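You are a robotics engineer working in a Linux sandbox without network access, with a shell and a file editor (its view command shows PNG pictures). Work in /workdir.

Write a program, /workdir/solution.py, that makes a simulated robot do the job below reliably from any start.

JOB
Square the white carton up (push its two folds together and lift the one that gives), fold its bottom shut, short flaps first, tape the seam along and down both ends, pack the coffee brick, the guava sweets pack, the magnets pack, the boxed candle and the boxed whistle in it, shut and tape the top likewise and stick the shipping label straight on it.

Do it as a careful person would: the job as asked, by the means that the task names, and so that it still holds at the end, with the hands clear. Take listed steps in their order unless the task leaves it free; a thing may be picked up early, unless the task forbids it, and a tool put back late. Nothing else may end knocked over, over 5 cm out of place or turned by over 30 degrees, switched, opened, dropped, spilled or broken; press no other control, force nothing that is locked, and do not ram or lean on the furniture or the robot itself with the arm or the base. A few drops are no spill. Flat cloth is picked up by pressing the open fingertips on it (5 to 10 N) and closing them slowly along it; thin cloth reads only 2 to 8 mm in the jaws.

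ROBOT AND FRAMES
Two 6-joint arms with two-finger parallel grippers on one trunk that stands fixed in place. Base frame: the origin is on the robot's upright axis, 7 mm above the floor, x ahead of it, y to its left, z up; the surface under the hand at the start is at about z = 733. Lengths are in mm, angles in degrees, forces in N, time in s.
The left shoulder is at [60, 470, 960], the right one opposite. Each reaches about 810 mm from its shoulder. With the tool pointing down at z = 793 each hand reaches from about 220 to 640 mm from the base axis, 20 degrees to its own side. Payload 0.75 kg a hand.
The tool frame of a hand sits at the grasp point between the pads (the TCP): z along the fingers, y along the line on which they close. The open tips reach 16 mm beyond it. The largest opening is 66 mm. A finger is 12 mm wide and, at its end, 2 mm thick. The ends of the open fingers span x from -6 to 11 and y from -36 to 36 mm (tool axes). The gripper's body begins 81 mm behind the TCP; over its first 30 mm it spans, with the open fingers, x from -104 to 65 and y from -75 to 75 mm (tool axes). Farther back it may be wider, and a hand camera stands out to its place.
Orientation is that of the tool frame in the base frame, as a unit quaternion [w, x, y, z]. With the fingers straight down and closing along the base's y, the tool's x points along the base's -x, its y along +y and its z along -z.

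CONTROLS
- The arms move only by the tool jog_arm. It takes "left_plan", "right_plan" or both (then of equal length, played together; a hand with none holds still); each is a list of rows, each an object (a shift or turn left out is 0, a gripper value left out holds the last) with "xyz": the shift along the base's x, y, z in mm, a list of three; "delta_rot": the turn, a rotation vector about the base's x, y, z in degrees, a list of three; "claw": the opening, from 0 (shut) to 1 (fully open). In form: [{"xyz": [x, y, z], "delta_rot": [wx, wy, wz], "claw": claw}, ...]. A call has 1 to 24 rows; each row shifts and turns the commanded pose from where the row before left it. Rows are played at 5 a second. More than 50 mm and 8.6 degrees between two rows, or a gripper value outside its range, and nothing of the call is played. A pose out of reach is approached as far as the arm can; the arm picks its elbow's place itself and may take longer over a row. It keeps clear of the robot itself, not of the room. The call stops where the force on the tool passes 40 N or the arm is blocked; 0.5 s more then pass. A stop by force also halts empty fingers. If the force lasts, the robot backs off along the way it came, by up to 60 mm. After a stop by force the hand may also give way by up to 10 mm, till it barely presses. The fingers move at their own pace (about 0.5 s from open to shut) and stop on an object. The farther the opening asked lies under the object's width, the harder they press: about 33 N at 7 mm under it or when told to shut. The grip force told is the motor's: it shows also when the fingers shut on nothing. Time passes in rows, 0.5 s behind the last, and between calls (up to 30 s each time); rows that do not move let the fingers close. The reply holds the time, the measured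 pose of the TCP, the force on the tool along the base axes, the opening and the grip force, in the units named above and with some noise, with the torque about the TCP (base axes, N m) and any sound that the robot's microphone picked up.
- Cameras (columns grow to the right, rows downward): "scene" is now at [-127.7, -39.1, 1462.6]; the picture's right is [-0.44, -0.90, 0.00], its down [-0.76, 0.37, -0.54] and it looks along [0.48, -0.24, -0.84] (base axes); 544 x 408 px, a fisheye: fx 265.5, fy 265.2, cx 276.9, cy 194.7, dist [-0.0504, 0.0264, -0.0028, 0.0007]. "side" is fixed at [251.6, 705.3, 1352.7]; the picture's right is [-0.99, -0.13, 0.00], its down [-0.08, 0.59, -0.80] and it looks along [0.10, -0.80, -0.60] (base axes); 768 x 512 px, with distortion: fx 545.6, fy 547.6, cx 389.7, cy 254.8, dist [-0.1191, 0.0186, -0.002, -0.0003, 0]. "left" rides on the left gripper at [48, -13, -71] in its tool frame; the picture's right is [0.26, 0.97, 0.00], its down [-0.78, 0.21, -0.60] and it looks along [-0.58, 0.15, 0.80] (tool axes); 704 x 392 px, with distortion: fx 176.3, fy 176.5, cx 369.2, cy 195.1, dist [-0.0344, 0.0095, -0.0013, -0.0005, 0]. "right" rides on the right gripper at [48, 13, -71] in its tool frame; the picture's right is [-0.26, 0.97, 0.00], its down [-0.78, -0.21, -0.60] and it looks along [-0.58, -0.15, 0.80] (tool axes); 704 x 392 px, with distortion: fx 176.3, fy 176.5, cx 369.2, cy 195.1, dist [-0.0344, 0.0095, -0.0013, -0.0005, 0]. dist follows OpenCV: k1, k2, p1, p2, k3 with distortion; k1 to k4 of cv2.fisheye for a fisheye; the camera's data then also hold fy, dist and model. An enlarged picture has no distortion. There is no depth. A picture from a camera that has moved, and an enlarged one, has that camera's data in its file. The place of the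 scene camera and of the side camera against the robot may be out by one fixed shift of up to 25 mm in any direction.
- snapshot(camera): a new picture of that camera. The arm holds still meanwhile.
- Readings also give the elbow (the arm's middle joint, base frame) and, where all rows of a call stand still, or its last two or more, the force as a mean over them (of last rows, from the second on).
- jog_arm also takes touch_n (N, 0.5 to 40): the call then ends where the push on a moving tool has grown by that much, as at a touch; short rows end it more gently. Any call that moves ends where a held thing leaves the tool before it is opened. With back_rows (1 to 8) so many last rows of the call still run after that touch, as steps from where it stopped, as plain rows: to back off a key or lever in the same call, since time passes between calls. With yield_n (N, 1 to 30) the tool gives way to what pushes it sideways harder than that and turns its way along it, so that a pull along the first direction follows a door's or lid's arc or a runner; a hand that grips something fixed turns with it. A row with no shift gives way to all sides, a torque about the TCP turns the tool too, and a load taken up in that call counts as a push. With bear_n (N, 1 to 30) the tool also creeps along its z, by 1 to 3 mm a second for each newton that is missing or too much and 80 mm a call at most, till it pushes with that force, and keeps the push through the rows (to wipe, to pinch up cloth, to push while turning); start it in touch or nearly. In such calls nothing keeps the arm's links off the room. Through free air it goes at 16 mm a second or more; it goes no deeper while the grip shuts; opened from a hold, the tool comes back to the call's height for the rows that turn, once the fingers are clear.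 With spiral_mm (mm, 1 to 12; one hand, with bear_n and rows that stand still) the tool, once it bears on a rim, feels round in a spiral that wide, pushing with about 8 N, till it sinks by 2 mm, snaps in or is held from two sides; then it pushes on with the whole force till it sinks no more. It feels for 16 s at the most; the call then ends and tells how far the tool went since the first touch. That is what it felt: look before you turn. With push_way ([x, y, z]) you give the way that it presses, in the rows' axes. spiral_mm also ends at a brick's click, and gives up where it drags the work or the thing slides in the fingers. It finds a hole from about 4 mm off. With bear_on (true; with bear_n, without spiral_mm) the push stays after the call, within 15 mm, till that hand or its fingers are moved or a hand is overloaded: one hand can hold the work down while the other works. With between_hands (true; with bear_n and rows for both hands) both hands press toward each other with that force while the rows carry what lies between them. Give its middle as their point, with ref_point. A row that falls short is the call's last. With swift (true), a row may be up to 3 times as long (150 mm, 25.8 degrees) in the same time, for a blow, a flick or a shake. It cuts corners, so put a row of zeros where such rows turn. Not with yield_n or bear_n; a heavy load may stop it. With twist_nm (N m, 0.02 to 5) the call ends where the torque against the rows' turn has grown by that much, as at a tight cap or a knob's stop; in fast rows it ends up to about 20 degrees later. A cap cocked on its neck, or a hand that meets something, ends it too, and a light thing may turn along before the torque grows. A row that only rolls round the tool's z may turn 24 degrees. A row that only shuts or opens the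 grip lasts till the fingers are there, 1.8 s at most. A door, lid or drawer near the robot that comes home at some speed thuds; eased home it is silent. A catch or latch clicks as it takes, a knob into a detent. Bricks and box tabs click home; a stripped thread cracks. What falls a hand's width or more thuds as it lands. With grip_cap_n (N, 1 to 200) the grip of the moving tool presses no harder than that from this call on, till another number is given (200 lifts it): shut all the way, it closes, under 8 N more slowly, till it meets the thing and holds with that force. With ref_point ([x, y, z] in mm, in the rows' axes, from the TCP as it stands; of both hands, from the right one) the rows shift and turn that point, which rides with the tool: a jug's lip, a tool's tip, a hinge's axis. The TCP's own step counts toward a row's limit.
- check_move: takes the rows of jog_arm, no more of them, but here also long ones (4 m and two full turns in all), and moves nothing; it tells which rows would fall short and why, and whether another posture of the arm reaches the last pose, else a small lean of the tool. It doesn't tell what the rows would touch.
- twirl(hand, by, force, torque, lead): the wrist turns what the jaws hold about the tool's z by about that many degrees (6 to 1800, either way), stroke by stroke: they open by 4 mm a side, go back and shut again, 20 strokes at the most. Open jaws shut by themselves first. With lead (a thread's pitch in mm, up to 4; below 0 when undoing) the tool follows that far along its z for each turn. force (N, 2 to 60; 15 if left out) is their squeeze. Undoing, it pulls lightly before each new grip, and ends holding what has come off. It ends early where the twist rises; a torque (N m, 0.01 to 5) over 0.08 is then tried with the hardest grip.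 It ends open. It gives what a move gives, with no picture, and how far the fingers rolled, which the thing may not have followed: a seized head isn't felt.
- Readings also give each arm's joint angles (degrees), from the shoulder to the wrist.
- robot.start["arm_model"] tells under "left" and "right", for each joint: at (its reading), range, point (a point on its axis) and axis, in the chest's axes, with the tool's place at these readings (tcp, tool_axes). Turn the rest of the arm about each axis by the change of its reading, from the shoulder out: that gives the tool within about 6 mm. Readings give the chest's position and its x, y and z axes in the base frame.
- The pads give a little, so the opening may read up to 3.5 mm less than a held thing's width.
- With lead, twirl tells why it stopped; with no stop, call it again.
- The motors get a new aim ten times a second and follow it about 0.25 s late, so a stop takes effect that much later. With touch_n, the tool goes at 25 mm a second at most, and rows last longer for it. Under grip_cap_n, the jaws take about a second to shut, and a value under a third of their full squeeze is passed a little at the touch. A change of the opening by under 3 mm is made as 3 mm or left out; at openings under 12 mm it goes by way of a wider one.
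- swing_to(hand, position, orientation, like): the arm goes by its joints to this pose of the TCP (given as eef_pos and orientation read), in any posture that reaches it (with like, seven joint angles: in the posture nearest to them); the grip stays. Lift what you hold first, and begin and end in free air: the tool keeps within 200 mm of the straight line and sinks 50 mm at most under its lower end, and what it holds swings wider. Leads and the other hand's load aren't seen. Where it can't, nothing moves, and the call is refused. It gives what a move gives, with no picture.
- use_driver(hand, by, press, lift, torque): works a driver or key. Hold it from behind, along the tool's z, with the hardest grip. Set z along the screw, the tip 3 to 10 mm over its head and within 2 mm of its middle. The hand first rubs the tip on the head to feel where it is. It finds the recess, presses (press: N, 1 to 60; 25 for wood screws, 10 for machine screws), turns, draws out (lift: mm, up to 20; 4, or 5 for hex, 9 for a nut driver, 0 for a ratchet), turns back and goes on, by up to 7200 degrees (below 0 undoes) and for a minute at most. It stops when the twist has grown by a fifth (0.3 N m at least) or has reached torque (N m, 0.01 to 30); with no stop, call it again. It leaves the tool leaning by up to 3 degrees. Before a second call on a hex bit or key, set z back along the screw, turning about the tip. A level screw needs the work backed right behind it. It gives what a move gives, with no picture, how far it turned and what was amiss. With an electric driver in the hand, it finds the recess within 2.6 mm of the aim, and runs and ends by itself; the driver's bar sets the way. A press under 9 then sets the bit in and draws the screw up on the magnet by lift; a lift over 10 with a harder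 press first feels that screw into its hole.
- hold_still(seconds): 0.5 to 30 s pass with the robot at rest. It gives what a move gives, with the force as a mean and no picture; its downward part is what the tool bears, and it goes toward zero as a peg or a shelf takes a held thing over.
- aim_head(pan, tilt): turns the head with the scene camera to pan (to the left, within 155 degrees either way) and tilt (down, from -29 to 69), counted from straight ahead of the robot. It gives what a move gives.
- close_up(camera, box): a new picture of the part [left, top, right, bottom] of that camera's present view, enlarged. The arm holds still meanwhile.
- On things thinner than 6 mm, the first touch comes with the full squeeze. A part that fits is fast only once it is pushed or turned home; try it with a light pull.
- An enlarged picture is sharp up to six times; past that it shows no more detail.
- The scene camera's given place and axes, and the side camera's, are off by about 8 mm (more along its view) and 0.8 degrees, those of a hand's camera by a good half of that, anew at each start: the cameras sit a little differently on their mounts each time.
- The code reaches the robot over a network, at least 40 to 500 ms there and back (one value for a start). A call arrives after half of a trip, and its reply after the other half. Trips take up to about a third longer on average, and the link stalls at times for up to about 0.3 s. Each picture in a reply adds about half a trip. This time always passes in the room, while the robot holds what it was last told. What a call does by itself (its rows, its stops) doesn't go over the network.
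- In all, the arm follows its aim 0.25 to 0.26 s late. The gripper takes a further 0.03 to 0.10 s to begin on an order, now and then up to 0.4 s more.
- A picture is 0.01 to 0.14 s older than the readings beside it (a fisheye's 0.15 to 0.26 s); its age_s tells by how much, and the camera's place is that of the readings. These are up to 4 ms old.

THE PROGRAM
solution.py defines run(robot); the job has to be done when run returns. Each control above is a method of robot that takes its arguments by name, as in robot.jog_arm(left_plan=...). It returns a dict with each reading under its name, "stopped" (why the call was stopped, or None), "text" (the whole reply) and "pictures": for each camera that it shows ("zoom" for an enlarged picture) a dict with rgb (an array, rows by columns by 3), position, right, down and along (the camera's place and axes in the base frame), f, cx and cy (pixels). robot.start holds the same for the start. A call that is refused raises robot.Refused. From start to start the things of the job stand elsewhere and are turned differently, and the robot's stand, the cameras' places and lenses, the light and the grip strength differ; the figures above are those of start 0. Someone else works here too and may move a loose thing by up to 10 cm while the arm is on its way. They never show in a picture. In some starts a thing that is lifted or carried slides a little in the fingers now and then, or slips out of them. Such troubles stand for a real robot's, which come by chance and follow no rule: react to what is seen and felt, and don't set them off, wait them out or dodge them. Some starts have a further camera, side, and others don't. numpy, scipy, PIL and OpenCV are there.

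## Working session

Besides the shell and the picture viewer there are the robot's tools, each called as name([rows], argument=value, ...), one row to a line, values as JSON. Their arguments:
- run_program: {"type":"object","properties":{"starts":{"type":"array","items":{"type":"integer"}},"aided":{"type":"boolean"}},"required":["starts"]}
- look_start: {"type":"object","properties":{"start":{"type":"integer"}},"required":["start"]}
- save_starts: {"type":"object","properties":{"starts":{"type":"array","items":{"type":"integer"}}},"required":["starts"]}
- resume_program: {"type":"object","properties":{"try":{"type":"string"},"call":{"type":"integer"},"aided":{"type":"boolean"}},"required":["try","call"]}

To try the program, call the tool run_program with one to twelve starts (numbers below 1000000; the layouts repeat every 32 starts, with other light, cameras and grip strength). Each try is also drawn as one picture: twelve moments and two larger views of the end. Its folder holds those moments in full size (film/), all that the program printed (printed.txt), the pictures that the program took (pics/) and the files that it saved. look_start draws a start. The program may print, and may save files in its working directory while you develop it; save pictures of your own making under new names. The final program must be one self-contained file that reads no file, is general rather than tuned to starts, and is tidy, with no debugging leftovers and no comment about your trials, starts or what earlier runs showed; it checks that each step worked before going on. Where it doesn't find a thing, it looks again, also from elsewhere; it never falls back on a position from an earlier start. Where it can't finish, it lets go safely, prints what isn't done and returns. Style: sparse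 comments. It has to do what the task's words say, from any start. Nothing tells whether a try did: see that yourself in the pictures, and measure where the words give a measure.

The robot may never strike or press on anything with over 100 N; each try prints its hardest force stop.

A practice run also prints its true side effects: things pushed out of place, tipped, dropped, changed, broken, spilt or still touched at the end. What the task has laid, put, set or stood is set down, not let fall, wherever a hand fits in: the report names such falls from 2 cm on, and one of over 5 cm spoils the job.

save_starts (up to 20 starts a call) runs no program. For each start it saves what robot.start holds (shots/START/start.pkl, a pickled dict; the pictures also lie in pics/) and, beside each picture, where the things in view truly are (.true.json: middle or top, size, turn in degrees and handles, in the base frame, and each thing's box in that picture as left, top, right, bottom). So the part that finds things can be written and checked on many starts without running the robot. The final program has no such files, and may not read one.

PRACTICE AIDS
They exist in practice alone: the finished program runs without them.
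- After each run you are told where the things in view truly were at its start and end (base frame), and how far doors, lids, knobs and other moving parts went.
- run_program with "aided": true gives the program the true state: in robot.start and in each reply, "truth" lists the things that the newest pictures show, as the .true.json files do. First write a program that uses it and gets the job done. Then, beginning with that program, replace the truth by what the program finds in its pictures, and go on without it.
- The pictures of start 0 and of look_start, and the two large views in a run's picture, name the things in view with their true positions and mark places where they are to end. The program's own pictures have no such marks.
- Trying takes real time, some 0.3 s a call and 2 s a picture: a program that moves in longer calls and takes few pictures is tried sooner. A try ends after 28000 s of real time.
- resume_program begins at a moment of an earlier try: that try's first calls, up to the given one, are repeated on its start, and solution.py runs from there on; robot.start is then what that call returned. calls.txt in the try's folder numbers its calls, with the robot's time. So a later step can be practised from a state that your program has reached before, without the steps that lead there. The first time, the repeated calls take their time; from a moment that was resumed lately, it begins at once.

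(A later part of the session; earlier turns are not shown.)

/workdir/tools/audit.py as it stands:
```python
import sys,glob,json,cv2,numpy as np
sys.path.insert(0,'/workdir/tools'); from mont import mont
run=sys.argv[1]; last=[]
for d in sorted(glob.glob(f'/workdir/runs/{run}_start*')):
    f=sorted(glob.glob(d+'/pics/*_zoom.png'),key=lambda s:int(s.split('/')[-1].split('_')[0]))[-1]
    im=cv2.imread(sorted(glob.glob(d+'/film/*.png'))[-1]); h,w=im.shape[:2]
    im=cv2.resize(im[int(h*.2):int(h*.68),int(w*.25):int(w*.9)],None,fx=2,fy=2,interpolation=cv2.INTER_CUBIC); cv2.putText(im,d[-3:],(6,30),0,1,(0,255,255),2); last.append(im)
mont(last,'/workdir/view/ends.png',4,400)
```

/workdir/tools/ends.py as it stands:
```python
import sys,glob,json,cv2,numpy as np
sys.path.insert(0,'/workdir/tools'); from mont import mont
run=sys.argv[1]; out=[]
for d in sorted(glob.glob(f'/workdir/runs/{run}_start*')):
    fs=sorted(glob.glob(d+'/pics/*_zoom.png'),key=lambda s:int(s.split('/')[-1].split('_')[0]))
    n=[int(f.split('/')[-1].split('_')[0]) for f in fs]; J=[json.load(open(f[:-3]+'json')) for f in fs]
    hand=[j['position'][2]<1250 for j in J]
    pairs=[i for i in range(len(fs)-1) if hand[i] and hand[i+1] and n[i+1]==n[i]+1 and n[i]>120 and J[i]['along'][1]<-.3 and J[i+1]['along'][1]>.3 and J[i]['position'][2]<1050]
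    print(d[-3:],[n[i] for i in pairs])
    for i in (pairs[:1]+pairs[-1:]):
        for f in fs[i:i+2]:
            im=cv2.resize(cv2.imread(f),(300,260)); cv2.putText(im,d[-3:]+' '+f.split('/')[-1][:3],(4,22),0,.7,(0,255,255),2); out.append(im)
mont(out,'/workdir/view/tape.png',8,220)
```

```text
truly, at the end (base frame, mm): white carton middle [428.0, -17.0, 796.0], turned -69.0 degrees; coffee brick middle [360.0, 16.0, 769.0], turned 111.0 degrees; white carton inside top [347.0, -48.0, 751.0], turned -69.0 degrees; guava sweets pack middle [404.0, -89.0, 766.0], turned -69.0 degrees; magnets pack middle [359.0, 12.0, 799.0], turned -69.0 degrees; boxed candle middle [287.0, -13.0, 770.0], turned 104.0 degrees; boxed whistle middle [330.0, -99.0, 767.0], turned -66.0 degrees; shipping label middle [315.0, -66.0, 848.0], turned 21.0 degrees; red tape gun middle [494.0, -351.0, 772.0], turned -6.0 degrees
truly, parts that move: white carton left wall turns from 90 (shut) to 0 (open) degrees: 2 at the start, 2 to 97.1 on the way, 87.7 at the end; white carton front bottom flap turns from 90 (shut) to 0 (open) degrees: 0 at the start, -2.3 to 90.3 on the way, 90 at the end; white carton left bottom flap turns from 90 (shut) to 0 (open) degrees: 0 at the start, 0 to 94.3 on the way, 89.7 at the end; white carton back wall turns from 90 (shut) to 0 (open) degrees: 178 at the start, 82.9 to 178 on the way, 92.3 at the end; white carton back bottom flap turns from 90 (shut) to 0 (open) degrees: 0 at the start, -1.1 to 90.3 on the way, 90 at the end; white carton front top flap turns from 90 (shut) to 0 (open) degrees: 0 at the start, -1.9 to 90.3 on the way, 90.2 at the end; white carton left top flap turns from 90 (shut) to 0 (open) degrees: 0 at the start, -2.5 to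 93.4 on the way, 89.9 at the end; white carton back top flap turns from 90 (shut) to 0 (open) degrees: 0 at the start, -0.4 to 90.3 on the way, 90.2 at the end

start 277: the program ran to its end; ended at 1374 s after 609 calls; force stops 0; side effects: none; picture: runs/146_start277/film.png
truly, at the start (base frame, mm): white carton middle [391.0, 68.0, 740.0], turned -98.0 degrees; coffee brick middle [323.0, 245.0, 756.0], turned 175.0 degrees; white carton inside top [347.0, 75.0, 827.0], turned -98.0 degrees; guava sweets pack middle [274.0, 395.0, 753.0], turned -53.0 degrees; magnets pack middle [401.0, 388.0, 750.0], turned 34.0 degrees; boxed candle middle [526.0, 245.0, 757.0], turned 12.0 degrees; boxed whistle middle [583.0, 33.0, 755.0], turned -5.0 degrees; shipping label middle [589.0, -177.0, 814.0], turned -127.0 degrees; white carton back bottom flap middle [273.0, -86.0, 750.0], turned to 0.0 degrees (shut 90.0, open 0.0); white carton back wall middle [366.0, -100.0, 750.0], turned to 178.0 degrees (shut 90.0, open 0.0); white carton front bottom flap middle [298.0, 82.0, 740.0], turned to 0.0 degrees (shut 90.0, open 0.0); white carton left bottom flap middle [307.0, 116.0, 747.0], turned to 0.0 degrees (shut 90.0, open 0.0); white carton left wall middle [396.0, 103.0, 747.0], turned to 2.0 degrees (shut 90.0, open 0.0); white carton back top flap middle [459.0, -114.0, 750.0], turned to 0.0 degrees (shut 90.0, open 0.0); white carton left top flap middle [485.0, 89.0, 747.0], turned to 0.0 degrees (shut 90.0, open 0.0); white carton front top flap middle [484.0, 54.0, 740.0], turned to 0.0 degrees (shut 90.0, open 0.0)
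truly, at the end (base frame, mm): white carton middle [418.0, 149.0, 791.0], turned -73.0 degrees; coffee brick middle [355.0, 191.0, 764.0], turned 113.0 degrees; guava sweets pack middle [386.0, 80.0, 761.0], turned 108.0 degrees; magnets pack middle [351.0, 184.0, 794.0], turned -72.0 degrees; boxed candle middle [287.0, 162.0, 765.0], turned -73.0 degrees; boxed whistle middle [314.0, 75.0, 762.0], turned -68.0 degrees; shipping label middle [301.0, 108.0, 843.0], turned 17.0 degrees; red tape gun middle [422.0, -397.0, 767.0], turned 2.0 degrees; white carton left top flap middle [314.0, 195.0, 838.0], turned to 89.9 degrees (shut 90.0, open 0.0); white carton left wall middle [300.0, 236.0, 791.0], turned to 87.7 degrees (shut 90.0, open 0.0); white carton front top flap middle [377.0, 136.0, 841.0], turned to 90.2 degrees (shut 90.0, open 0.0)
truly, parts that move: white carton back bottom flap turns from 90 (shut) to 0 (open) degrees: 0 at the start, -1.1 to 90.3 on the way, 90 at the end; white carton back wall turns from 90 (shut) to 0 (open) degrees: 178 at the start, 84.4 to 178 on the way, 92.3 at the end; white carton front bottom flap turns from 90 (shut) to 0 (open) degrees: 0 at the start, -2.4 to 90.3 on the way, 90 at the end; white carton left bottom flap turns from 90 (shut) to 0 (open) degrees: 0 at the start, 0 to 94.1 on the way, 89.7 at the end; white carton left wall turns from 90 (shut) to 0 (open) degrees: 2 at the start, 2 to 95.6 on the way, 87.7 at the end; white carton back top flap turns from 90 (shut) to 0 (open) degrees: 0 at the start, -1 to 90.3 on the way, 90.2 at the end; white carton left top flap turns from 90 (shut) to 0 (open) degrees: 0 at the start, -1.6 to 92 on the way, 89.9 at the end; white carton front top flap turns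 from 90 (shut) to 0 (open) degrees: 0 at the start, -2 to 90.3 on the way, 90.2 at the end

start 278: the program ran to its end; ended at 1812 s after 841 calls; force stops 0; side effects: none; picture: runs/146_start278/film.png
truly, at the start (base frame, mm): white carton middle [428.0, -30.0, 742.0], turned -93.0 degrees; coffee brick middle [273.0, 204.0, 758.0], turned -102.0 degrees; white carton inside top [383.0, -27.0, 829.0], turned -93.0 degrees; guava sweets pack middle [392.0, 288.0, 755.0], turned 140.0 degrees; magnets pack middle [436.0, 171.0, 752.0], turned 114.0 degrees; boxed candle middle [539.0, 291.0, 759.0], turned -97.0 degrees; boxed whistle middle [613.0, 75.0, 757.0], turned -148.0 degrees; shipping label middle [666.0, -241.0, 815.0], turned -82.0 degrees; white carton back bottom flap middle [326.0, -195.0, 752.0], turned to 0.0 degrees (shut 90.0, open 0.0); white carton left bottom flap middle [340.0, 10.0, 749.0], turned to 0.0 degrees (shut 90.0, open 0.0); white carton front bottom flap middle [334.0, -25.0, 742.0], turned to 0.0 degrees (shut 90.0, open 0.0); white carton left wall middle [430.0, 6.0, 749.0], turned to 2.0 degrees (shut 90.0, open 0.0); white carton right bottom flap middle [328.0, -230.0, 745.0], turned to -0.0 degrees (shut 90.0, open 0.0); white carton back wall middle [420.0, -199.0, 752.0], turned to 178.0 degrees (shut 90.0, open 0.0); white carton left top flap middle [519.0, 1.0, 749.0], turned to 0.0 degrees (shut 90.0, open 0.0); white carton front top flap middle [522.0, -34.0, 742.0], turned to 0.0 degrees (shut 90.0, open 0.0)
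truly, at the end (base frame, mm): white carton middle [454.0, -53.0, 792.0], turned -72.0 degrees; coffee brick middle [389.0, -16.0, 765.0], turned 109.0 degrees; white carton inside top [371.0, -81.0, 748.0], turned -72.0 degrees; guava sweets pack middle [425.0, -122.0, 762.0], turned -72.0 degrees; magnets pack middle [388.0, -18.0, 795.0], turned -72.0 degrees; boxed candle middle [318.0, -43.0, 766.0], turned 106.0 degrees; boxed whistle middle [350.0, -133.0, 764.0], turned -72.0 degrees; shipping label middle [333.0, -99.0, 845.0], turned 19.0 degrees; red tape gun middle [536.0, -444.0, 769.0], turned 9.0 degrees; white carton right top flap middle [396.0, -159.0, 839.0], turned to 89.9 degrees (shut 90.0, open 0.0); white carton right wall middle [411.0, -199.0, 793.0], turned to 87.9 degrees (shut 90.0, open 0.0)
truly, parts that move: white carton back bottom flap turns from 90 (shut) to 0 (open) degrees: 0 at the start, -0.6 to 90.3 on the way, 90 at the end; white carton left bottom flap turns from 90 (shut) to 0 (open) degrees: 0 at the start, 0 to 91.8 on the way, 89.7 at the end; white carton front bottom flap turns from 90 (shut) to 0 (open) degrees: 0 at the start, -2.8 to 90.1 on the way, 90 at the end; white carton left wall turns from 90 (shut) to 0 (open) degrees: 2 at the start, 2 to 90.3 on the way, 87.9 at the end; white carton right bottom flap turns from 90 (shut) to 0 (open) degrees: -0 at the start, -0 to 123.2 on the way, 89.7 at the end; white carton back wall turns from 90 (shut) to 0 (open) degrees: 178 at the start, 89.7 to 178 on the way, 92.1 at the end; white carton left top flap turns from 90 (shut) to 0 (open) degrees: 0 at the start, -1.3 to 94.5 on the way, 89.9 at the end; white carton front top flap turns from 90 (shut) to 0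 (open) degrees: 0 at the start, -2 to 90.3 on the way, 90.1 at the end

start 279: the program ran to its end; ended at 1432 s after 693 calls; force stops 0; side effects: none; picture: runs/146_start279/film.png
truly, at the start (base frame, mm): white carton middle [384.0, -21.0, 743.0], turned -101.0 degrees; coffee brick middle [410.0, 253.0, 759.0], turned -165.0 degrees; white carton inside top [340.0, -12.0, 830.0], turned -101.0 degrees; guava sweets pack middle [661.0, 194.0, 756.0], turned -116.0 degrees; magnets pack middle [513.0, 206.0, 753.0], turned 174.0 degrees; boxed candle middle [547.0, -100.0, 760.0], turned 70.0 degrees; boxed whistle middle [467.0, 124.0, 758.0], turned -26.0 degrees; shipping label middle [551.0, -283.0, 816.0], turned -101.0 degrees; white carton back bottom flap middle [259.0, -169.0, 753.0], turned to 0.0 degrees (shut 90.0, open 0.0); white carton left bottom flap middle [302.0, 31.0, 750.0], turned to 0.0 degrees (shut 90.0, open 0.0); white carton left wall middle [390.0, 14.0, 750.0], turned to 2.0 degrees (shut 90.0, open 0.0); white carton front bottom flap middle [292.0, -2.0, 743.0], turned to 0.0 degrees (shut 90.0, open 0.0); white carton back wall middle [351.0, -187.0, 753.0], turned to 178.0 degrees (shut 90.0, open 0.0); white carton left top flap middle [479.0, -3.0, 750.0], turned to 0.0 degrees (shut 90.0, open 0.0); white carton back top flap middle [443.0, -205.0, 753.0], turned to 0.0 degrees (shut 90.0, open 0.0); white carton front top flap middle [476.0, -39.0, 743.0], turned to 0.0 degrees (shut 90.0, open 0.0)
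truly, at the end (base frame, mm): white carton middle [427.0, -16.0, 794.0], turned -69.0 degrees; coffee brick middle [360.0, 24.0, 766.0], turned 114.0 degrees; white carton inside top [346.0, -47.0, 749.0], turned -69.0 degrees; guava sweets pack middle [401.0, -88.0, 763.0], turned 112.0 degrees; magnets pack middle [354.0, 15.0, 796.0], turned -68.0 degrees; boxed candle middle [286.0, -11.0, 767.0], turned 111.0 degrees; boxed whistle middle [327.0, -101.0, 765.0], turned -67.0 degrees; shipping label middle [308.0, -64.0, 846.0], turned 21.0 degrees; red tape gun middle [351.0, -449.0, 770.0], turned -1.0 degrees
truly, parts that move: white carton back bottom flap turns from 90 (shut) to 0 (open) degrees: 0 at the start, -1 to 90.3 on the way, 90 at the end; white carton left bottom flap turns from 90 (shut) to 0 (open) degrees: 0 at the start, 0 to 93.7 on the way, 89.7 at the end; white carton left wall turns from 90 (shut) to 0 (open) degrees: 2 at the start, 2 to 96.3 on the way, 88.1 at the end; white carton front bottom flap turns from 90 (shut) to 0 (open) degrees: 0 at the start, -2.5 to 90.3 on the way, 90 at the end; white carton back wall turns from 90 (shut) to 0 (open) degrees: 178 at the start, 83.7 to 178 on the way, 91.9 at the end; white carton left top flap turns from 90 (shut) to 0 (open) degrees: 0 at the start, -0.2 to 92.8 on the way, 89.9 at the end; white carton back top flap turns from 90 (shut) to 0 (open) degrees: 0 at the start, -0.1 to 90.3 on the way, 90.2 at the end; white carton front top flap turns from 90 (shut) to 0 (open) degrees: 0 at the start, -1.9 to 90.3 on the way, 90.2 at the end

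start 280: the program ran to its end; ended at 1637 s after 692 calls; force stops 0; side effects: none; picture: runs/146_start280/film.png
truly, at the start (base frame, mm): white carton middle [293.0, -31.0, 735.0], turned -77.0 degrees; coffee brick middle [260.0, 192.0, 751.0], turned -94.0 degrees; white carton inside top [250.0, -41.0, 821.0], turned -77.0 degrees; guava sweets pack middle [477.0, 192.0, 748.0], turned 4.0 degrees; magnets pack middle [520.0, 15.0, 745.0], turned 42.0 degrees; boxed candle middle [297.0, 324.0, 752.0], turned 169.0 degrees; boxed whistle middle [595.0, 105.0, 750.0], turned -101.0 degrees; shipping label middle [594.0, -262.0, 808.0], turned -77.0 degrees; white carton back wall middle [331.0, -197.0, 744.0], turned to 178.0 degrees (shut 90.0, open 0.0); white carton back top flap middle [422.0, -176.0, 744.0], turned to 0.0 degrees (shut 90.0, open 0.0); white carton left wall middle [286.0, 3.0, 741.0], turned to 2.0 degrees (shut 90.0, open 0.0); white carton front top flap middle [385.0, -10.0, 735.0], turned to 0.0 degrees (shut 90.0, open 0.0); white carton left top flap middle [373.0, 23.0, 741.0], turned to 0.0 degrees (shut 90.0, open 0.0); white carton back bottom flap middle [239.0, -217.0, 744.0], turned to 0.0 degrees (shut 90.0, open 0.0); white carton front bottom flap middle [202.0, -51.0, 735.0], turned to 0.0 degrees (shut 90.0, open 0.0); white carton left bottom flap middle [198.0, -16.0, 741.0], turned to 0.0 degrees (shut 90.0, open 0.0)
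truly, at the end (base frame, mm): white carton middle [451.0, -47.0, 785.0], turned -73.0 degrees; coffee brick middle [384.0, -8.0, 758.0], turned 109.0 degrees; white carton inside top [368.0, -72.0, 741.0], turned -73.0 degrees; guava sweets pack middle [419.0, -117.0, 755.0], turned 106.0 degrees; magnets pack middle [387.0, -14.0, 788.0], turned 107.0 degrees; boxed candle middle [319.0, -36.0, 759.0], turned 107.0 degrees; boxed whistle middle [348.0, -125.0, 757.0], turned -64.0 degrees; shipping label middle [333.0, -88.0, 838.0], turned 17.0 degrees; red tape gun middle [421.0, -487.0, 762.0], turned 25.0 degrees; white carton right top flap middle [391.0, -151.0, 832.0], turned to 89.9 degrees (shut 90.0, open 0.0); white carton right wall middle [406.0, -192.0, 785.0], turned to 87.7 degrees (shut 90.0, open 0.0)
truly, parts that move: white carton back wall turns from 90 (shut) to 0 (open) degrees: 178 at the start, 85.8 to 178 on the way, 92.3 at the end; white carton back top flap turns from 90 (shut) to 0 (open) degrees: 0 at the start, -0.3 to 90.2 on the way, 90.2 at the end; white carton left wall turns from 90 (shut) to 0 (open) degrees: 2 at the start, 2 to 94.2 on the way, 87.7 at the end; white carton front top flap turns from 90 (shut) to 0 (open) degrees: 0 at the start, -1.1 to 90.3 on the way, 90.1 at the end; white carton left top flap turns from 90 (shut) to 0 (open) degrees: 0 at the start, -0.5 to 93.2 on the way, 89.9 at the end; white carton back bottom flap turns from 90 (shut) to 0 (open) degrees: 0 at the start, 0 to 90.3 on the way, 90 at the end; white carton front bottom flap turns from 90 (shut) to 0 (open) degrees: 0 at the start, -2.6 to 90.3 on the way, 90 at the end; white carton left bottom flap turns from 90 (shut) to 0 (open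) degrees: 0 at the start, 0 to 94.2 on the way, 89.7 at the end

start 281: the program ran to its end; ended at 1286 s after 613 calls; force stops 0; side effects: none; picture: runs/146_start281/film.png
truly, at the start (base frame, mm): white carton middle [395.0, 13.0, 752.0], turned -90.0 degrees; coffee brick middle [256.0, 289.0, 768.0], turned -104.0 degrees; white carton inside top [351.0, 13.0, 838.0], turned -90.0 degrees; guava sweets pack middle [348.0, 287.0, 765.0], turned -90.0 degrees; magnets pack middle [485.0, 209.0, 762.0], turned 142.0 degrees; boxed candle middle [566.0, 366.0, 769.0], turned -109.0 degrees; boxed whistle middle [623.0, 103.0, 767.0], turned -153.0 degrees; shipping label middle [568.0, -212.0, 825.0], turned -81.0 degrees; white carton front bottom flap middle [301.0, 12.0, 752.0], turned to 0.0 degrees (shut 90.0, open 0.0); white carton left bottom flap middle [305.0, 48.0, 758.0], turned to 0.0 degrees (shut 90.0, open 0.0); white carton left wall middle [395.0, 48.0, 758.0], turned to 2.0 degrees (shut 90.0, open 0.0); white carton back wall middle [395.0, -157.0, 761.0], turned to 178.0 degrees (shut 90.0, open 0.0); white carton back bottom flap middle [301.0, -157.0, 761.0], turned to 0.0 degrees (shut 90.0, open 0.0); white carton front top flap middle [489.0, 13.0, 752.0], turned to 0.0 degrees (shut 90.0, open 0.0); white carton left top flap middle [485.0, 48.0, 758.0], turned to 0.0 degrees (shut 90.0, open 0.0); white carton back top flap middle [489.0, -157.0, 761.0], turned to 0.0 degrees (shut 90.0, open 0.0)
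truly, at the end (base frame, mm): white carton middle [426.0, -46.0, 802.0], turned -71.0 degrees; coffee brick middle [360.0, -12.0, 775.0], turned 109.0 degrees; white carton inside top [343.0, -74.0, 758.0], turned -71.0 degrees; guava sweets pack middle [396.0, -119.0, 772.0], turned -74.0 degrees; magnets pack middle [362.0, -14.0, 805.0], turned 108.0 degrees; boxed candle middle [292.0, -36.0, 776.0], turned 107.0 degrees; boxed whistle middle [326.0, -126.0, 774.0], turned -64.0 degrees; shipping label middle [308.0, -90.0, 855.0], turned 19.0 degrees; red tape gun middle [503.0, -416.0, 779.0], turned -10.0 degrees; white carton right top flap middle [368.0, -151.0, 849.0], turned to 89.9 degrees (shut 90.0, open 0.0); white carton right wall middle [383.0, -191.0, 802.0], turned to 88.3 degrees (shut 90.0, open 0.0)
truly, parts that move: white carton front bottom flap turns from 90 (shut) to 0 (open) degrees: 0 at the start, -2.1 to 90.3 on the way, 90 at the end; white carton left bottom flap turns from 90 (shut) to 0 (open) degrees: 0 at the start, 0 to 93.5 on the way, 89.7 at the end; white carton left wall turns from 90 (shut) to 0 (open) degrees: 2 at the start, 2 to 96.4 on the way, 88.3 at the end; white carton back wall turns from 90 (shut) to 0 (open) degrees: 178 at the start, 83.7 to 178 on the way, 91.7 at the end; white carton back bottom flap turns from 90 (shut) to 0 (open) degrees: 0 at the start, -0.6 to 90.3 on the way, 90 at the end; white carton front top flap turns from 90 (shut) to 0 (open) degrees: 0 at the start, -1.3 to 90.3 on the way, 90.2 at the end; white carton left top flap turns from 90 (shut) to 0 (open) degrees: 0 at the start, 0 to 90.1 on the way, 89.9 at the end; white carton back top flap turns from 90 (shut) to 0 (open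) degrees: 0 at the start, -0.1 to 90.3 on the way, 90.2 at the end

start 282: the program ran to its end; ended at 1292 s after 618 calls; force stops 0; side effects: none; picture: runs/146_start282/film.png
truly, at the start (base frame, mm): white carton middle [328.0, 127.0, 741.0], turned -88.0 degrees; coffee brick middle [263.0, 316.0, 757.0], turned 77.0 degrees; white carton inside top [283.0, 126.0, 827.0], turned -88.0 degrees; guava sweets pack middle [501.0, 290.0, 754.0], turned 170.0 degrees; magnets pack middle [332.0, 463.0, 751.0], turned -79.0 degrees; boxed candle middle [534.0, 440.0, 758.0], turned -81.0 degrees; boxed whistle middle [549.0, 101.0, 756.0], turned -11.0 degrees; shipping label middle [614.0, -105.0, 814.0], turned -82.0 degrees; red tape gun middle [488.0, -350.0, 768.0], turned 40.0 degrees; white carton left wall middle [326.0, 162.0, 748.0], turned to 2.0 degrees (shut 90.0, open 0.0); white carton left bottom flap middle [236.0, 159.0, 748.0], turned to 0.0 degrees (shut 90.0, open 0.0); white carton left top flap middle [416.0, 166.0, 748.0], turned to 0.0 degrees (shut 90.0, open 0.0); white carton front bottom flap middle [234.0, 124.0, 741.0], turned to 0.0 degrees (shut 90.0, open 0.0); white carton front top flap middle [421.0, 131.0, 741.0], turned to 0.0 degrees (shut 90.0, open 0.0)
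truly, at the end (base frame, mm): white carton middle [429.0, 67.0, 791.0], turned -71.0 degrees; coffee brick middle [364.0, 105.0, 764.0], turned -68.0 degrees; white carton inside top [347.0, 38.0, 747.0], turned -71.0 degrees; guava sweets pack middle [398.0, -2.0, 761.0], turned 110.0 degrees; magnets pack middle [364.0, 100.0, 794.0], turned 111.0 degrees; boxed candle middle [296.0, 76.0, 765.0], turned -71.0 degrees; boxed whistle middle [327.0, -17.0, 763.0], turned -61.0 degrees; shipping label middle [313.0, 19.0, 844.0], turned 19.0 degrees; red tape gun middle [485.0, -352.0, 768.0], turned 41.0 degrees
truly, parts that move: white carton left wall turns from 90 (shut) to 0 (open) degrees: 2 at the start, 2 to 92 on the way, 87.7 at the end; white carton left bottom flap turns from 90 (shut) to 0 (open) degrees: 0 at the start, 0 to 95.3 on the way, 89.7 at the end; white carton left top flap turns from 90 (shut) to 0 (open) degrees: 0 at the start, -3 to 93.2 on the way, 89.9 at the end; white carton front bottom flap turns from 90 (shut) to 0 (open) degrees: 0 at the start, -2.7 to 90.3 on the way, 90 at the end; white carton front top flap turns from 90 (shut) to 0 (open) degrees: 0 at the start, -1.2 to 90.3 on the way, 90.2 at the end; white carton right wall turns from 90 (shut) to 0 (open) degrees: 2 at the start, 2 to 92 on the way, 87.7 at the end; white carton right top flap turns from 90 (shut) to 0 (open) degrees: -0 at the start, -4.9 to 121.4 on the way, 89.9 at the end; white carton back top flap turns from 90 (shut) to 0 (open) degrees: 0 at the start, -0.7 to 90.2 on the way, 90.2 at the end

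start 283: the program ran to its end; ended at 1394 s after 669 calls; force stops 0; side effects: none; picture: runs/146_start283/film.png
truly, at the start (base frame, mm): white carton middle [345.0, -7.0, 737.0], turned -86.0 degrees; coffee brick middle [601.0, 194.0, 753.0], turned -13.0 degrees; white carton inside top [301.0, -10.0, 824.0], turned -86.0 degrees; guava sweets pack middle [640.0, 293.0, 750.0], turned -180.0 degrees; magnets pack middle [625.0, 73.0, 747.0], turned 106.0 degrees; boxed candle middle [338.0, 203.0, 754.0], turned -23.0 degrees; boxed whistle middle [487.0, 201.0, 752.0], turned 85.0 degrees; shipping label middle [581.0, -284.0, 810.0], turned -121.0 degrees; white carton left wall middle [343.0, 28.0, 744.0], turned to 2.0 degrees (shut 90.0, open 0.0); white carton back wall middle [356.0, -177.0, 747.0], turned to 178.0 degrees (shut 90.0, open 0.0); white carton front bottom flap middle [251.0, -13.0, 737.0], turned to 0.0 degrees (shut 90.0, open 0.0); white carton front top flap middle [439.0, -1.0, 737.0], turned to 0.0 degrees (shut 90.0, open 0.0); white carton left bottom flap middle [253.0, 22.0, 744.0], turned to 0.0 degrees (shut 90.0, open 0.0); white carton left top flap middle [433.0, 33.0, 744.0], turned to 0.0 degrees (shut 90.0, open 0.0); white carton back bottom flap middle [262.0, -183.0, 747.0], turned to 0.0 degrees (shut 90.0, open 0.0); white carton back top flap middle [449.0, -171.0, 747.0], turned to 0.0 degrees (shut 90.0, open 0.0)
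truly, at the end (base frame, mm): white carton middle [450.0, 11.0, 788.0], turned -69.0 degrees; coffee brick middle [383.0, 42.0, 760.0], turned 111.0 degrees; white carton inside top [369.0, -19.0, 743.0], turned -69.0 degrees; guava sweets pack middle [423.0, -60.0, 757.0], turned 112.0 degrees; magnets pack middle [382.0, 41.0, 790.0], turned -69.0 degrees; boxed candle middle [316.0, 17.0, 761.0], turned 110.0 degrees; boxed whistle middle [350.0, -73.0, 759.0], turned 121.0 degrees; shipping label middle [334.0, -35.0, 840.0], turned 21.0 degrees; red tape gun middle [400.0, -423.0, 764.0], turned -10.0 degrees
truly, parts that move: white carton left wall turns from 90 (shut) to 0 (open) degrees: 2 at the start, 2 to 96.2 on the way, 87.7 at the end; white carton back wall turns from 90 (shut) to 0 (open) degrees: 178 at the start, 83.8 to 178 on the way, 92.3 at the end; white carton front bottom flap turns from 90 (shut) to 0 (open) degrees: 0 at the start, -1.9 to 90.3 on the way, 90 at the end; white carton front top flap turns from 90 (shut) to 0 (open) degrees: 0 at the start, -2 to 90.3 on the way, 90.2 at the end; white carton left bottom flap turns from 90 (shut) to 0 (open) degrees: 0 at the start, 0 to 94.9 on the way, 89.7 at the end; white carton left top flap turns from 90 (shut) to 0 (open) degrees: 0 at the start, 0 to 93.3 on the way, 90 at the end; white carton back bottom flap turns from 90 (shut) to 0 (open) degrees: 0 at the start, -1 to 90.3 on the way, 90 at the end; white carton back top flap turns from 90 (shut) to 0 (open) degrees: 0 at the start, -0.4 to 90.3 on the way, 90.3 at the end

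start 284: the program ran to its end; ended at 1014 s after 655 calls; force stops 0; side effects: order candle is still touched; picture: runs/146_start284/film.png
truly, at the start (base frame, mm): white carton middle [420.0, -140.0, 739.0], turned -104.0 degrees; coffee brick middle [367.0, 105.0, 755.0], turned -104.0 degrees; white carton inside top [377.0, -129.0, 826.0], turned -104.0 degrees; guava sweets pack middle [454.0, 84.0, 752.0], turned -104.0 degrees; magnets pack middle [539.0, 53.0, 749.0], turned -102.0 degrees; boxed candle middle [653.0, 119.0, 756.0], turned 39.0 degrees; boxed whistle middle [597.0, -247.0, 754.0], turned -21.0 degrees; shipping label middle [576.0, -409.0, 812.0], turned -104.0 degrees; white carton back top flap middle [471.0, -327.0, 749.0], turned to 0.0 degrees (shut 90.0, open 0.0); white carton back wall middle [380.0, -305.0, 749.0], turned to 178.0 degrees (shut 90.0, open 0.0); label feeder middle [601.0, -415.0, 775.0], turned -104.0 degrees; white carton back bottom flap middle [289.0, -282.0, 749.0], turned to 0.0 degrees (shut 90.0, open 0.0); white carton left bottom flap middle [341.0, -84.0, 746.0], turned to 0.0 degrees (shut 90.0, open 0.0); red tape gun middle [356.0, -568.0, 766.0], turned -4.0 degrees; white carton left wall middle [429.0, -105.0, 746.0], turned to 2.0 degrees (shut 90.0, open 0.0); white carton front bottom flap middle [329.0, -117.0, 739.0], turned to 0.0 degrees (shut 90.0, open 0.0)
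truly, at the end (base frame, mm): white carton middle [487.0, 70.0, 790.0], turned -84.0 degrees; coffee brick middle [426.0, 121.0, 762.0], turned 96.0 degrees; white carton inside top [401.0, 60.0, 745.0], turned -84.0 degrees; guava sweets pack middle [440.0, 6.0, 759.0], turned -84.0 degrees; magnets pack middle [409.0, 344.0, 749.0], turned 165.0 degrees; boxed candle middle [577.0, 165.0, 756.0], turned -88.0 degrees; boxed whistle middle [597.0, -247.0, 754.0], turned -21.0 degrees; shipping label middle [576.0, -409.0, 812.0], turned -104.0 degrees; white carton front bottom flap middle [444.0, 65.0, 739.0], turned to 90.2 degrees (shut 90.0, open 0.0); white carton front top flap middle [487.0, 70.0, 883.0], turned to 0.2 degrees (shut 90.0, open 0.0); white carton left bottom flap middle [394.0, 135.0, 743.0], turned to 89.9 degrees (shut 90.0, open 0.0); white carton left wall middle [387.0, 178.0, 790.0], turned to 87.7 degrees (shut 90.0, open 0.0); white carton left top flap middle [387.0, 178.0, 880.0], turned to 0.0 degrees (shut 90.0, open 0.0); white carton back bottom flap middle [358.0, 49.0, 739.0], turned to 90.2 degrees (shut 90.0, open 0.0); white carton right bottom flap middle [408.0, -21.0, 743.0], turned to 89.9 degrees (shut 90.0, open 0.0); white carton right wall middle [414.0, -64.0, 790.0], turned to 87.7 degrees (shut 90.0, open 0.0)
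truly, parts that move: white carton back top flap turns from 90 (shut) to 0 (open) degrees: 0 at the start, 0 to 1.8 on the way, 0.9 at the end; white carton back wall turns from 90 (shut) to 0 (open) degrees: 178 at the start, 88.5 to 178 on the way, 92.3 at the end; white carton back bottom flap turns from 90 (shut) to 0 (open) degrees: 0 at the start, -0.7 to 90.3 on the way, 90.2 at the end; white carton left bottom flap turns from 90 (shut) to 0 (open) degrees: 0 at the start, 0 to 95.2 on the way, 89.9 at the end; white carton left wall turns from 90 (shut) to 0 (open) degrees: 2 at the start, 2 to 91.5 on the way, 87.7 at the end; white carton front bottom flap turns from 90 (shut) to 0 (open) degrees: 0 at the start, -2.2 to 90.3 on the way, 90.2 at the end; white carton right bottom flap turns from 90 (shut) to 0 (open) degrees: -0 at the start, -0 to 122.7 on the way, 89.9 at the end; white carton front top flap turns from 90 (shut) to 0 (open) degrees: 0 at the start, -1.1 to 0.9 on the way, 0.2 at the end
Not done: pack it, fold its top shut, tape its top, stick the label on, put the tape gun back (the left arm does not reach).
```

```bash
cd /workdir && python3 tools/audit.py 146; python3 tools/ends.py 146; for d in runs/146_start*; do echo $d $(grep -c hold_still $d/calls.txt) "$(cat $d/printed.txt)"; done; grep -n hold_still runs/146_start284/calls.txt
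```

```text
267 [356, 654]
274 [303, 639]
275 [600]
276 [273, 624]
277 [273, 602]
278 [352, 836]
279 [302, 692]
280 [349, 688]
281 [275, 606]
282 [299, 619]
283 [310, 664]
284 [374]
runs/146_start267 2 
runs/146_start274 1 
runs/146_start275 2 
runs/146_start276 1 
runs/146_start277 1 
runs/146_start278 4 
runs/146_start279 3 
runs/146_start280 2 
runs/146_start281 1 
runs/146_start282 1 
runs/146_start283 2 
runs/146_start284 14 Not done: pack it, fold its top shut, tape its top, stick the label on, put the tape gun back (the left arm does not reach).
4:4 8.8 s hold_still
375:375 722.4 s hold_still
420:420 763.2 s hold_still
457:457 794.6 s hold_still
500:500 832.0 s hold_still
544:544 870.6 s hold_still
641:641 994.4 s hold_still
643:643 997.1 s hold_still
645:645 999.9 s hold_still
647:647 1002.6 s hold_still
649:649 1005.3 s hold_still
651:651 1008.0 s hold_still
653:653 1010.7 s hold_still
655:655 1013.5 s hold_still
```

View /workdir/runs/146_start284/film.png

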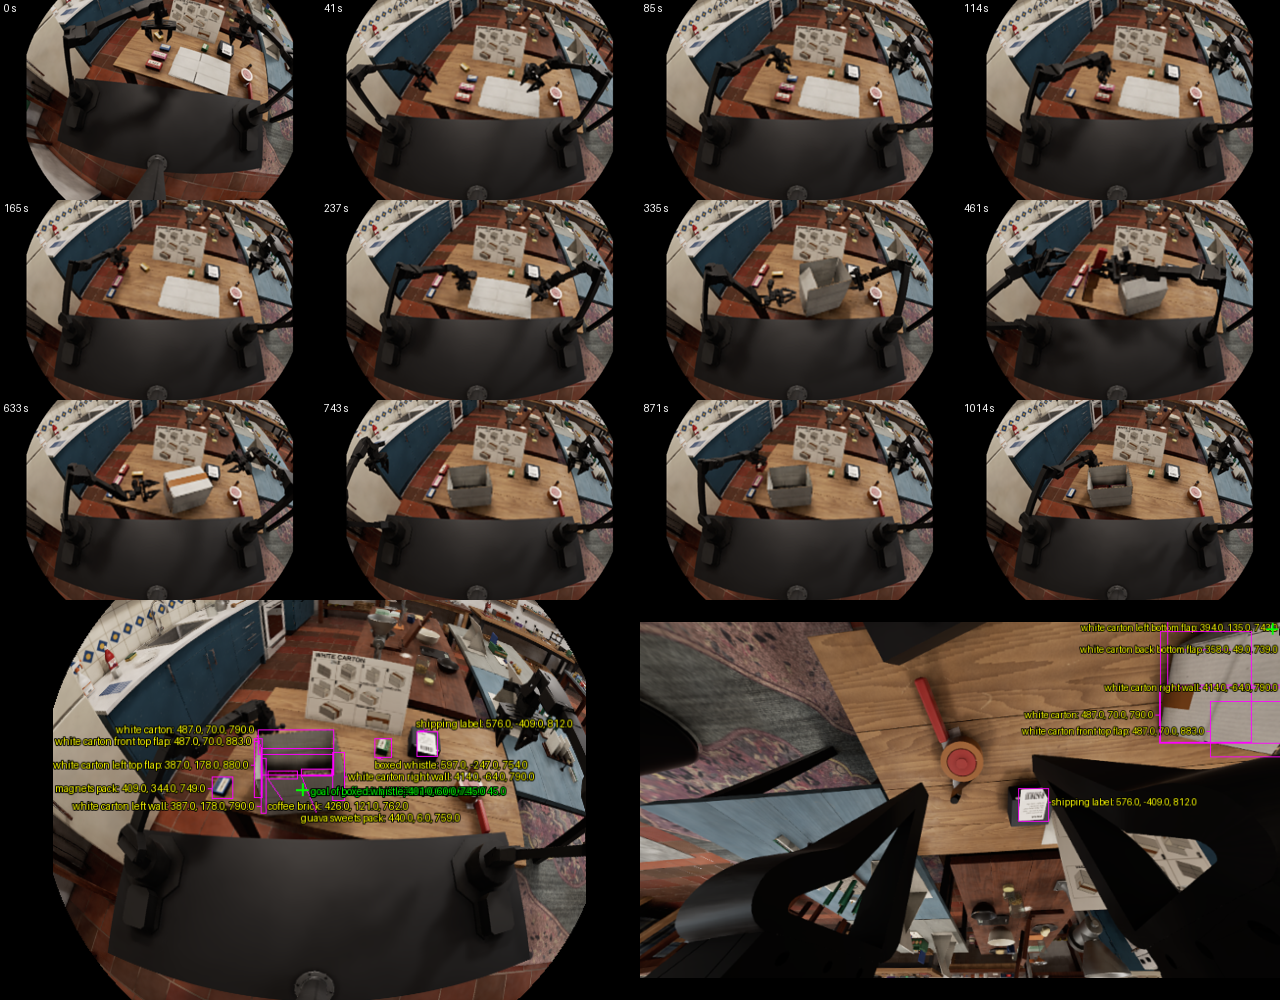

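```bash
cd /workdir && cat src/s_pack.py
```

```text
# ---------------------------------------------------------------- packing

SLOTS = {"coffee brick": (57, -37, 0), "guava sweets pack": (-55, -37, 0), "boxed candle": (55, 40, 0),
         "boxed whistle": (-40, 40, 0), "magnets pack": (55, -37, 36)}
GENTLE_GRIP = 12


def thing_grip(size, turn, pitch, along=0, askew=0, lean=0):
    """The tool in a thing's frame. Fingers that come askew or leaning turn the thing as they close."""
    height = TIP * cos(pitch) + 8 * abs(sin(pitch)) + max(size[2] - 20, 7, 33 * abs(sin(lean)) + 2)
    return pose([along * size[0], 0, height - size[2] / 2], rz(turn + askew) @ rx(lean) @ ry(pitch) @ DOWN)


def hold_thing(arm, grip, size):
    centres = [(x * (size[0] - size[1]) / 2, 0, 0) for x in (-1, 0, 1)]
    arm.held = np.c_[apply(inv(grip), centres), [norm(size[1:]) / 2] * 3]


def slot_pose(name, size, turn, lean):
    """A thing in the carton's frame, tipped toward the middle on its inner edge so that the hand fits in."""
    row = np.sign(SLOTS[name][1])
    edge = SLOTS[name] + vec(0, -row * size[1] / 2, 1.5 * BOARD - HALF_HEIGHT + 1)
    return pose(edge, rx(row * lean)) @ pose(size * [0, row, 1] / 2, rz(turn))


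def ways_to_grip(job, arm, place, size, boxes, *choices):
    """With some reach to spare, and without the grips that have just missed."""
    def way(*hold):
        T = place @ thing_grip(size, *hold)
        return from_above(T, 70) + [shifted(T, 5 * unit((T[:3, 3] - arm.shoulder) * [1, 1, 0]))]

    return [w for w in ranked(arm, way, choices, boxes, OPENING, touching=job.furniture()[:1]) if (arm, w[1]) not in job.missed]


def ways_to_lift(job, thing, arms, boxes):
    """Lists of (arm, grip, joints over the thing), from plain grips to those for a thing at the end of the reach."""
    place, size = thing
    turns = range(0, 360, 90 if size[0] < OPENING - 5 else 180)

    def fits(arm, hold):
        q = arm.postures(place @ thing_grip(size, *hold))[0]
        return not any(hold[3:]) or gaps(*arm_spheres(arm, q, OPENING), [(place, size)]).min() > -2

    def cost(score, hold):
        return np.abs(hold[1:]) @ [1 / 15, 15, 1 / 6, 1 / 4] - min(score, 8)

    for choices in (((0, 180), range(-60, 61, 15), (0, -0.2, 0.2), [0], [0]),
                    (turns, range(-60, 61, 15), (0, -0.2, 0.2), (0, -12, 12, -24, 24), (0, -6, 6, -11, 11))):
        ways = []
        for arm in arms:
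            found = ways_to_grip(job, arm, place, size, boxes, *choices)
            found = sorted((w for w in found if w[0] > -3 and fits(arm, w[1])), key=lambda w: cost(*w[:2]))
            ways += [(arm, hold, q) for _, hold, q in found[:4]]
        yield ways


def ways_into_carton(job, name, C):
    """For each arm and pitch of the grip with which a thing goes into its slot: the score and how it lies there."""
    size, boxes = job.things[name][1], carton_boxes(C)
    walls = [job.platform] + boxes[::3] + boxes[1::3]
    ways = {}
    for arm, pitch in itertools.product(job.body.arms, range(-30, 31, 10)):
        def way(*lie):
            return from_above(C @ slot_pose(name, size, *lie) @ thing_grip(size, 0, pitch), 200 - SLOTS[name][2])
        found = ranked(arm, way, [(0, 180), (16, 19)], walls, size[1] + 8)
        if found and found[0][0] > -9:
            ways[arm, pitch] = found[0]
    return ways


def packing_plan(job, name, place, ways, boxes):
    """Score, arm, grip, joints over the thing and lie in the slot, for a thing that lies at this place."""
    plans = [(min(score - 6, fit) + 0.2 * fit, arm, grip, q, ((lie[0] + grip[0]) % 360, lie[1]))
             for (arm, pitch), (fit, lie, there) in ways.items()
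             for score, grip, q in ways_to_grip(job, arm, place, job.things[name][1], boxes, (0, 180), [pitch])
             if score > 0 and q[4] * there[4] > 0]
    return max(plans, key=lambda plan: plan[0], default=None)


def pick(job, name, arm, hold, q):
    body = job.body
    job.park(body.other(arm))
    job.fly((arm, q, OPENING))
    place, size = job.see_thing(name, arm)
    grip = thing_grip(size, *hold)
    job.missed.append((arm, hold))
    body.line(arm, shifted(place @ grip, size[2] * Z), step=15)
    body.settle(arm)
    if norm(offset(place, job.see_thing(name, arm)[0])) > 8:
        raise Failed(f"the {name} has moved")
    body.approach(arm, job.things[name][0] @ grip, step=6)
    body.settle(arm, within=6, tries=2)
    body.grip(arm, 0, grip_cap_n=GENTLE_GRIP)
    log("picked", name, arm.width, err(arm))
    if not -9 < arm.width - size[0 if hold[0] % 180 else 1] < 4 + 10 * any(hold[3:]):
        raise Failed(f"the {name} is not in the fingers")
    job.carried, job.missed = (name, arm, grip), []
    grip = thing_grip(size, *hold[:3])
    hold_thing(arm, grip, size)
    body.line(arm, shifted(arm.target, 70 * Z), step=15)
    return grip


def put(job, name, arm, grip, place, height):
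    body, size = job.body, job.things[name][1]
    job.fly((arm, from_above(place @ grip, height), None), without=[name])
    body.settle(arm, within=2.5)
    with suppress(Failed):
        seen = job.see_held(name, arm, grip)
        unturned = pose(R=grip[:3, :3] @ seen[:3, :3].T) @ seen
        grip = next((T for T in (seen, unturned) if arm.track(through([arm.target, *from_above(place @ T, height)])) is not None), grip)
    body.line(arm, *from_above(shifted(place @ grip, 25 * Z), height - 25), step=15)
    body.approach(arm, place @ grip, step=5, learn=False)
    body.grip(arm, arm.width + 9)
    arm.held, job.carried = Arm.held, None
    job.things[name] = place, size
    body.line(arm, shifted(place @ grip, height * Z), step=15)
    trace_thing(job, name, place, arm)


def free_spots(job, name, xs, ys, z, keep_free):
    """Poses for a thing outside these boxes, with room for fingers beside it and beside the others; the handiest first."""
    size = job.things[name][1]
    solid = job.room("carton", name)[2:]
    keep_free = keep_free + [(T, s + [0, 44, 0]) for other, (T, s) in job.things.items() if other != name]
    grid = list(itertools.product(np.linspace(-0.5, 0.5, 5), np.linspace(-0.5, 0.5, 5), [0]))
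    poses = np.array([pose([x, y, z + size[2] / 2], rz(turn)) for x, y, turn in itertools.product(xs, ys, range(-90, 90, 15))])

    def spread(extent):
        return (extent * grid) @ poses[:, :3, :3].swapaxes(1, 2) + poses[:, None, :3, 3]

    foot, fingers = spread(size + 12), spread(vec(40, size[1] + 50, 0))
    room = np.min([gaps(foot, 0, solid + keep_free), gaps(fingers, 0, solid), job.inland(foot) - 6], (0, 2))
    outward = poses[:, :3, 3] - job.packer.shoulder
    scores = np.minimum(room, 12) - np.abs(wrap(heading(poses[:, :3, 0].T) - heading(outward.T), 180)) / 30 - norm(outward[:, :2] - [270, -50], axis=1) / 25
    return [poses[k] for k in np.argsort(-scores) if room[k] > 0]


def drag_thing(job, name):
    """Slides a thing that the fingers cannot get around to where they can: they press on it, or push it, also round a bend."""
    place, size = job.things[name]
    boxes = job.room(name)[1:]

    def moved(by, bend, part=1):
        return nudged(place, np.r_[rz(bend * part / 2) @ by, 0, 0, bend] * part)

    def pressing(by, _, turn, pitch, lean):
        start = fingertip(apply(place, size * Z / 2) + unit(by) * pitch / 3, rz(heading(by)) @ rx(lean) @ ry(pitch) @ rz(turn) @ DOWN)
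        return from_above(start, 50) + from_above(shifted(start, by), 50)[::-1]

    def raking(by, bend, turn, pitch, lean):
        behind = apply(place, (size / 2 - 12) * Z) - unit(by) * (np.abs(unit(by) @ place[:3, :3]) @ size / 2 + 10)
        poses = []
        for part in np.linspace(0, 1, 4):
            z = rz(heading(by)) @ rx(lean) @ ry(pitch * (1 - part / 2)) @ -Z
            tips = apply(moved(by, bend, part) @ inv(place), behind) - (part == 0) * unit(by) * (8 + pitch / 3.5)
            poses.append(fingertip(tips, axes(z, np.cross(rz(bend * part) @ by, z)) @ rz(turn)))
        return [shifted(poses[0], 50 * Z), *poses, shifted(poses[-1], 50 * Z)]

    def liftable(T):
        return next(ways_to_lift(job, (T, size), job.body.arms, boxes))

    def nearer(T):
        return np.diff([min(norm(at[:3, 3] - arm.shoulder) for arm in job.body.arms) for at in (T, place)]) > 20

    def plans(will_do):
        slants = (0, 12, 24, 33, 42, 50), range(-48, 49, 12)
        for way, opening, apart, bends, tilts in ((pressing, 30, 30, [0], ((0, -10, 10), (0, -5, 5))),
                                                  (raking, 30, 90, [0], slants), (raking, 30, 90, (-35, 35, -70, 70), slants),
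                                                  (pressing, 0, 30, [0], ((20, 28, 35, 42), (0, -10, 10)))):
            shifts = [rz(heading(place[:3, 1]) + head) @ X * length for length in (50, 80, 110) for head in range(0, 360, apart)]
            shifts.sort(key=lambda by: norm(place[:2, 3] + by[:2] - [380, place[1, 3]]) + norm(by) / 2)
            for by, bend, arm in itertools.product(shifts, bends, job.body.arms):
                if abs(bend) < norm(by) and min(distance_between((moved(by, bend, part), size), boxes) for part in (0.5, 1)) > 5:
                    ways = [w for w in ranked(arm, partial(way, by, bend), [(0, 180), *tilts], boxes, opening) if w[0] > -3]
                    if ways and will_do(moved(by, bend)):
                        _, choice, q = max(ways, key=lambda w: min(w[0], 9) - norm(w[1][1:]) / 10)
                        log("plan drag", name[:9], arm.name, ii(place[:2, 3]), way.__name__, ii(by), bend, choice)
                        yield arm, q, opening, way(by, bend, *choice), way is pressing, moved(by, bend)

    for arm, q, opening, poses, presses, goal in itertools.chain(plans(liftable), plans(nearer)):
        job.park(job.body.other(arm))
        job.fly((arm, q, opening))
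        job.body.settle(arm)
        if norm(offset(place, job.see_thing(name, arm)[0])) > 8:
            return True
        if presses:
            press_and_slide(job.body, {arm: poses}, 6)
        else:
            job.body.line(arm, *poses[1:], step=6, learn=False)
        job.things[name], job.missed = (goal, size), []
        job.see_thing(name, arm, anywhere=True)
        return True
    return False


def move_aside(job, name, C, ways, keep_free):
    """Sets a thing down outside these boxes: where it can be packed from, or else where the packing hand gets it."""
    place, size = job.things[name]
    boxes = job.room(name)[1:]
    if not any(ways_to_lift(job, (place, size), job.body.arms, boxes)):
        return drag_thing(job, name)

    def nearer(T):
        return np.diff(norm([T[:3, 3], place[:3, 3]] - job.packer.shoulder, axis=1)) > 40

    later = job.room("carton", name)[1:] + carton_boxes(C)
    carton = [(T, s + 20) for T, s in carton_boxes(job.carton, job.upper, job.lower, job.skew)]
    on_table = free_spots(job, name, range(250, 680, 15), job.packer.side * np.arange(-200, 760, 15), job.table, keep_free + carton)
    ready = (T for T in on_table[::len(on_table) // 150 + 1] if packing_plan(job, name, T, ways, later))
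    handy = [T for T in on_table[:60:5] if nearer(T) or distance_between((place, size), keep_free + carton) < 0]
    between_hands = partial(free_spots, job, name, range(250, 400, 30), range(-75, 91, 30))
    relays = between_hands(job.table, carton)
    if job.skew > 75:
        relays += [T for T in between_hands(job.table + 12, []) if job.over_carton(T, 45)]
    spots = [*itertools.islice(ready, 12), *handy, *filter(nearer, relays[::len(relays) // 25 + 1])]
    goals = [T @ pose(R=rz(turn)) for T in spots if norm((T - place)[:3, 3]) > 20 for turn in (0, 180)]
    for lifts in ways_to_lift(job, (place, size), job.body.arms, boxes):
        for T, (arm, hold, q) in itertools.product(goals, lifts):
            if any(score > 0 and q[4] * there[4] > 0 for score, _, there in ways_to_grip(job, arm, T, size, boxes, *[[c] for c in hold[:3]])):
                log("plan aside", name[:9], arm.name, hold, ii(place[:2, 3]), ii(T[:2, 3]))
                put(job, name, arm, pick(job, name, arm, hold, q), T, 70)
                job.see_thing(name, arm, anywhere=True)
                return True
    return False


def packing_places(job):
    """Where the carton stands for the packing hand, and for the other one."""
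    return [job.places["packing"], job.places["work"]][::job.packer.side]


def make_room(job):
    """Moves the things that lie in the way of the work, or that could not be got at later."""
    C, W = [carton_pose(x, y, job.table + UPRIGHT, head) for x, y, head in packing_places(job)]
    area = squaring_area(job, job.places["squaring"])
    area += [patch(job, job.places["work"], 300, 230), patch(job, job.places["packing"], 310, 290, (0, -10))]
    ways = {name: ways_into_carton(job, name, C) for name in SLOTS}

    def misplaced(name):
        thing, others = job.things[name], job.room("carton", name)[1:]
        return distance_between(thing, area) < 0 or not (
            any(ways_to_lift(job, thing, [job.packer], others + carton_boxes(C)))
            or any(packing_plan(job, name, thing[0], ways_into_carton(job, name, T), others + carton_boxes(T)) for T in (C, W)))

    for _ in range(12):
        names = sorted(SLOTS, key=lambda name: norm(job.things[name][0][:3, 3] - job.carton[:3, 3]))
        if not any(misplaced(name) and move_aside(job, name, C, ways[name], area) for name in names):
            break
    log("plan left", [n for n in SLOTS if misplaced(n)])


def left_to_pack(job):
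    for name, (place, size) in list(job.things.items()):
        if np.all(np.abs(apply(inv(job.carton) @ place, box_corners(size - 20))) < [HALF_LENGTH, HALF_WIDTH, HALF_HEIGHT]):
            job.packed[name] = job.things.pop(name)
    return list(job.things)


def pack_one(job):
    """Packs the next thing that a hand can take to its slot, or else moves one to where it can."""
    stacking = {"coffee brick", "boxed candle"} <= set(job.packed)  # no finger fits down beside the stack
    names = [name for name in SLOTS if name in job.things and (stacking or not SLOTS[name][2])]
    ways = {name: ways_into_carton(job, name, job.carton) for name in names}
    for name in names:
        place, size = job.things[name]
        plan = packing_plan(job, name, place, ways[name], job.room(name)[1:])
        if plan:
            score, arm, hold, q, lie = plan
            log("plan", name[:9], arm.name[0], hold, round(score))
            grip = pick(job, name, arm, hold, q)
            put(job, name, arm, grip, job.see_carton() @ slot_pose(name, size, *lie), 200 - SLOTS[name][2])
            if not job.shows_colour(name, arm):
                raise Failed(f"the {name} is not in the carton")
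            return True
    return any(move_aside(job, name, job.carton, ways[name], []) for name in names)
```

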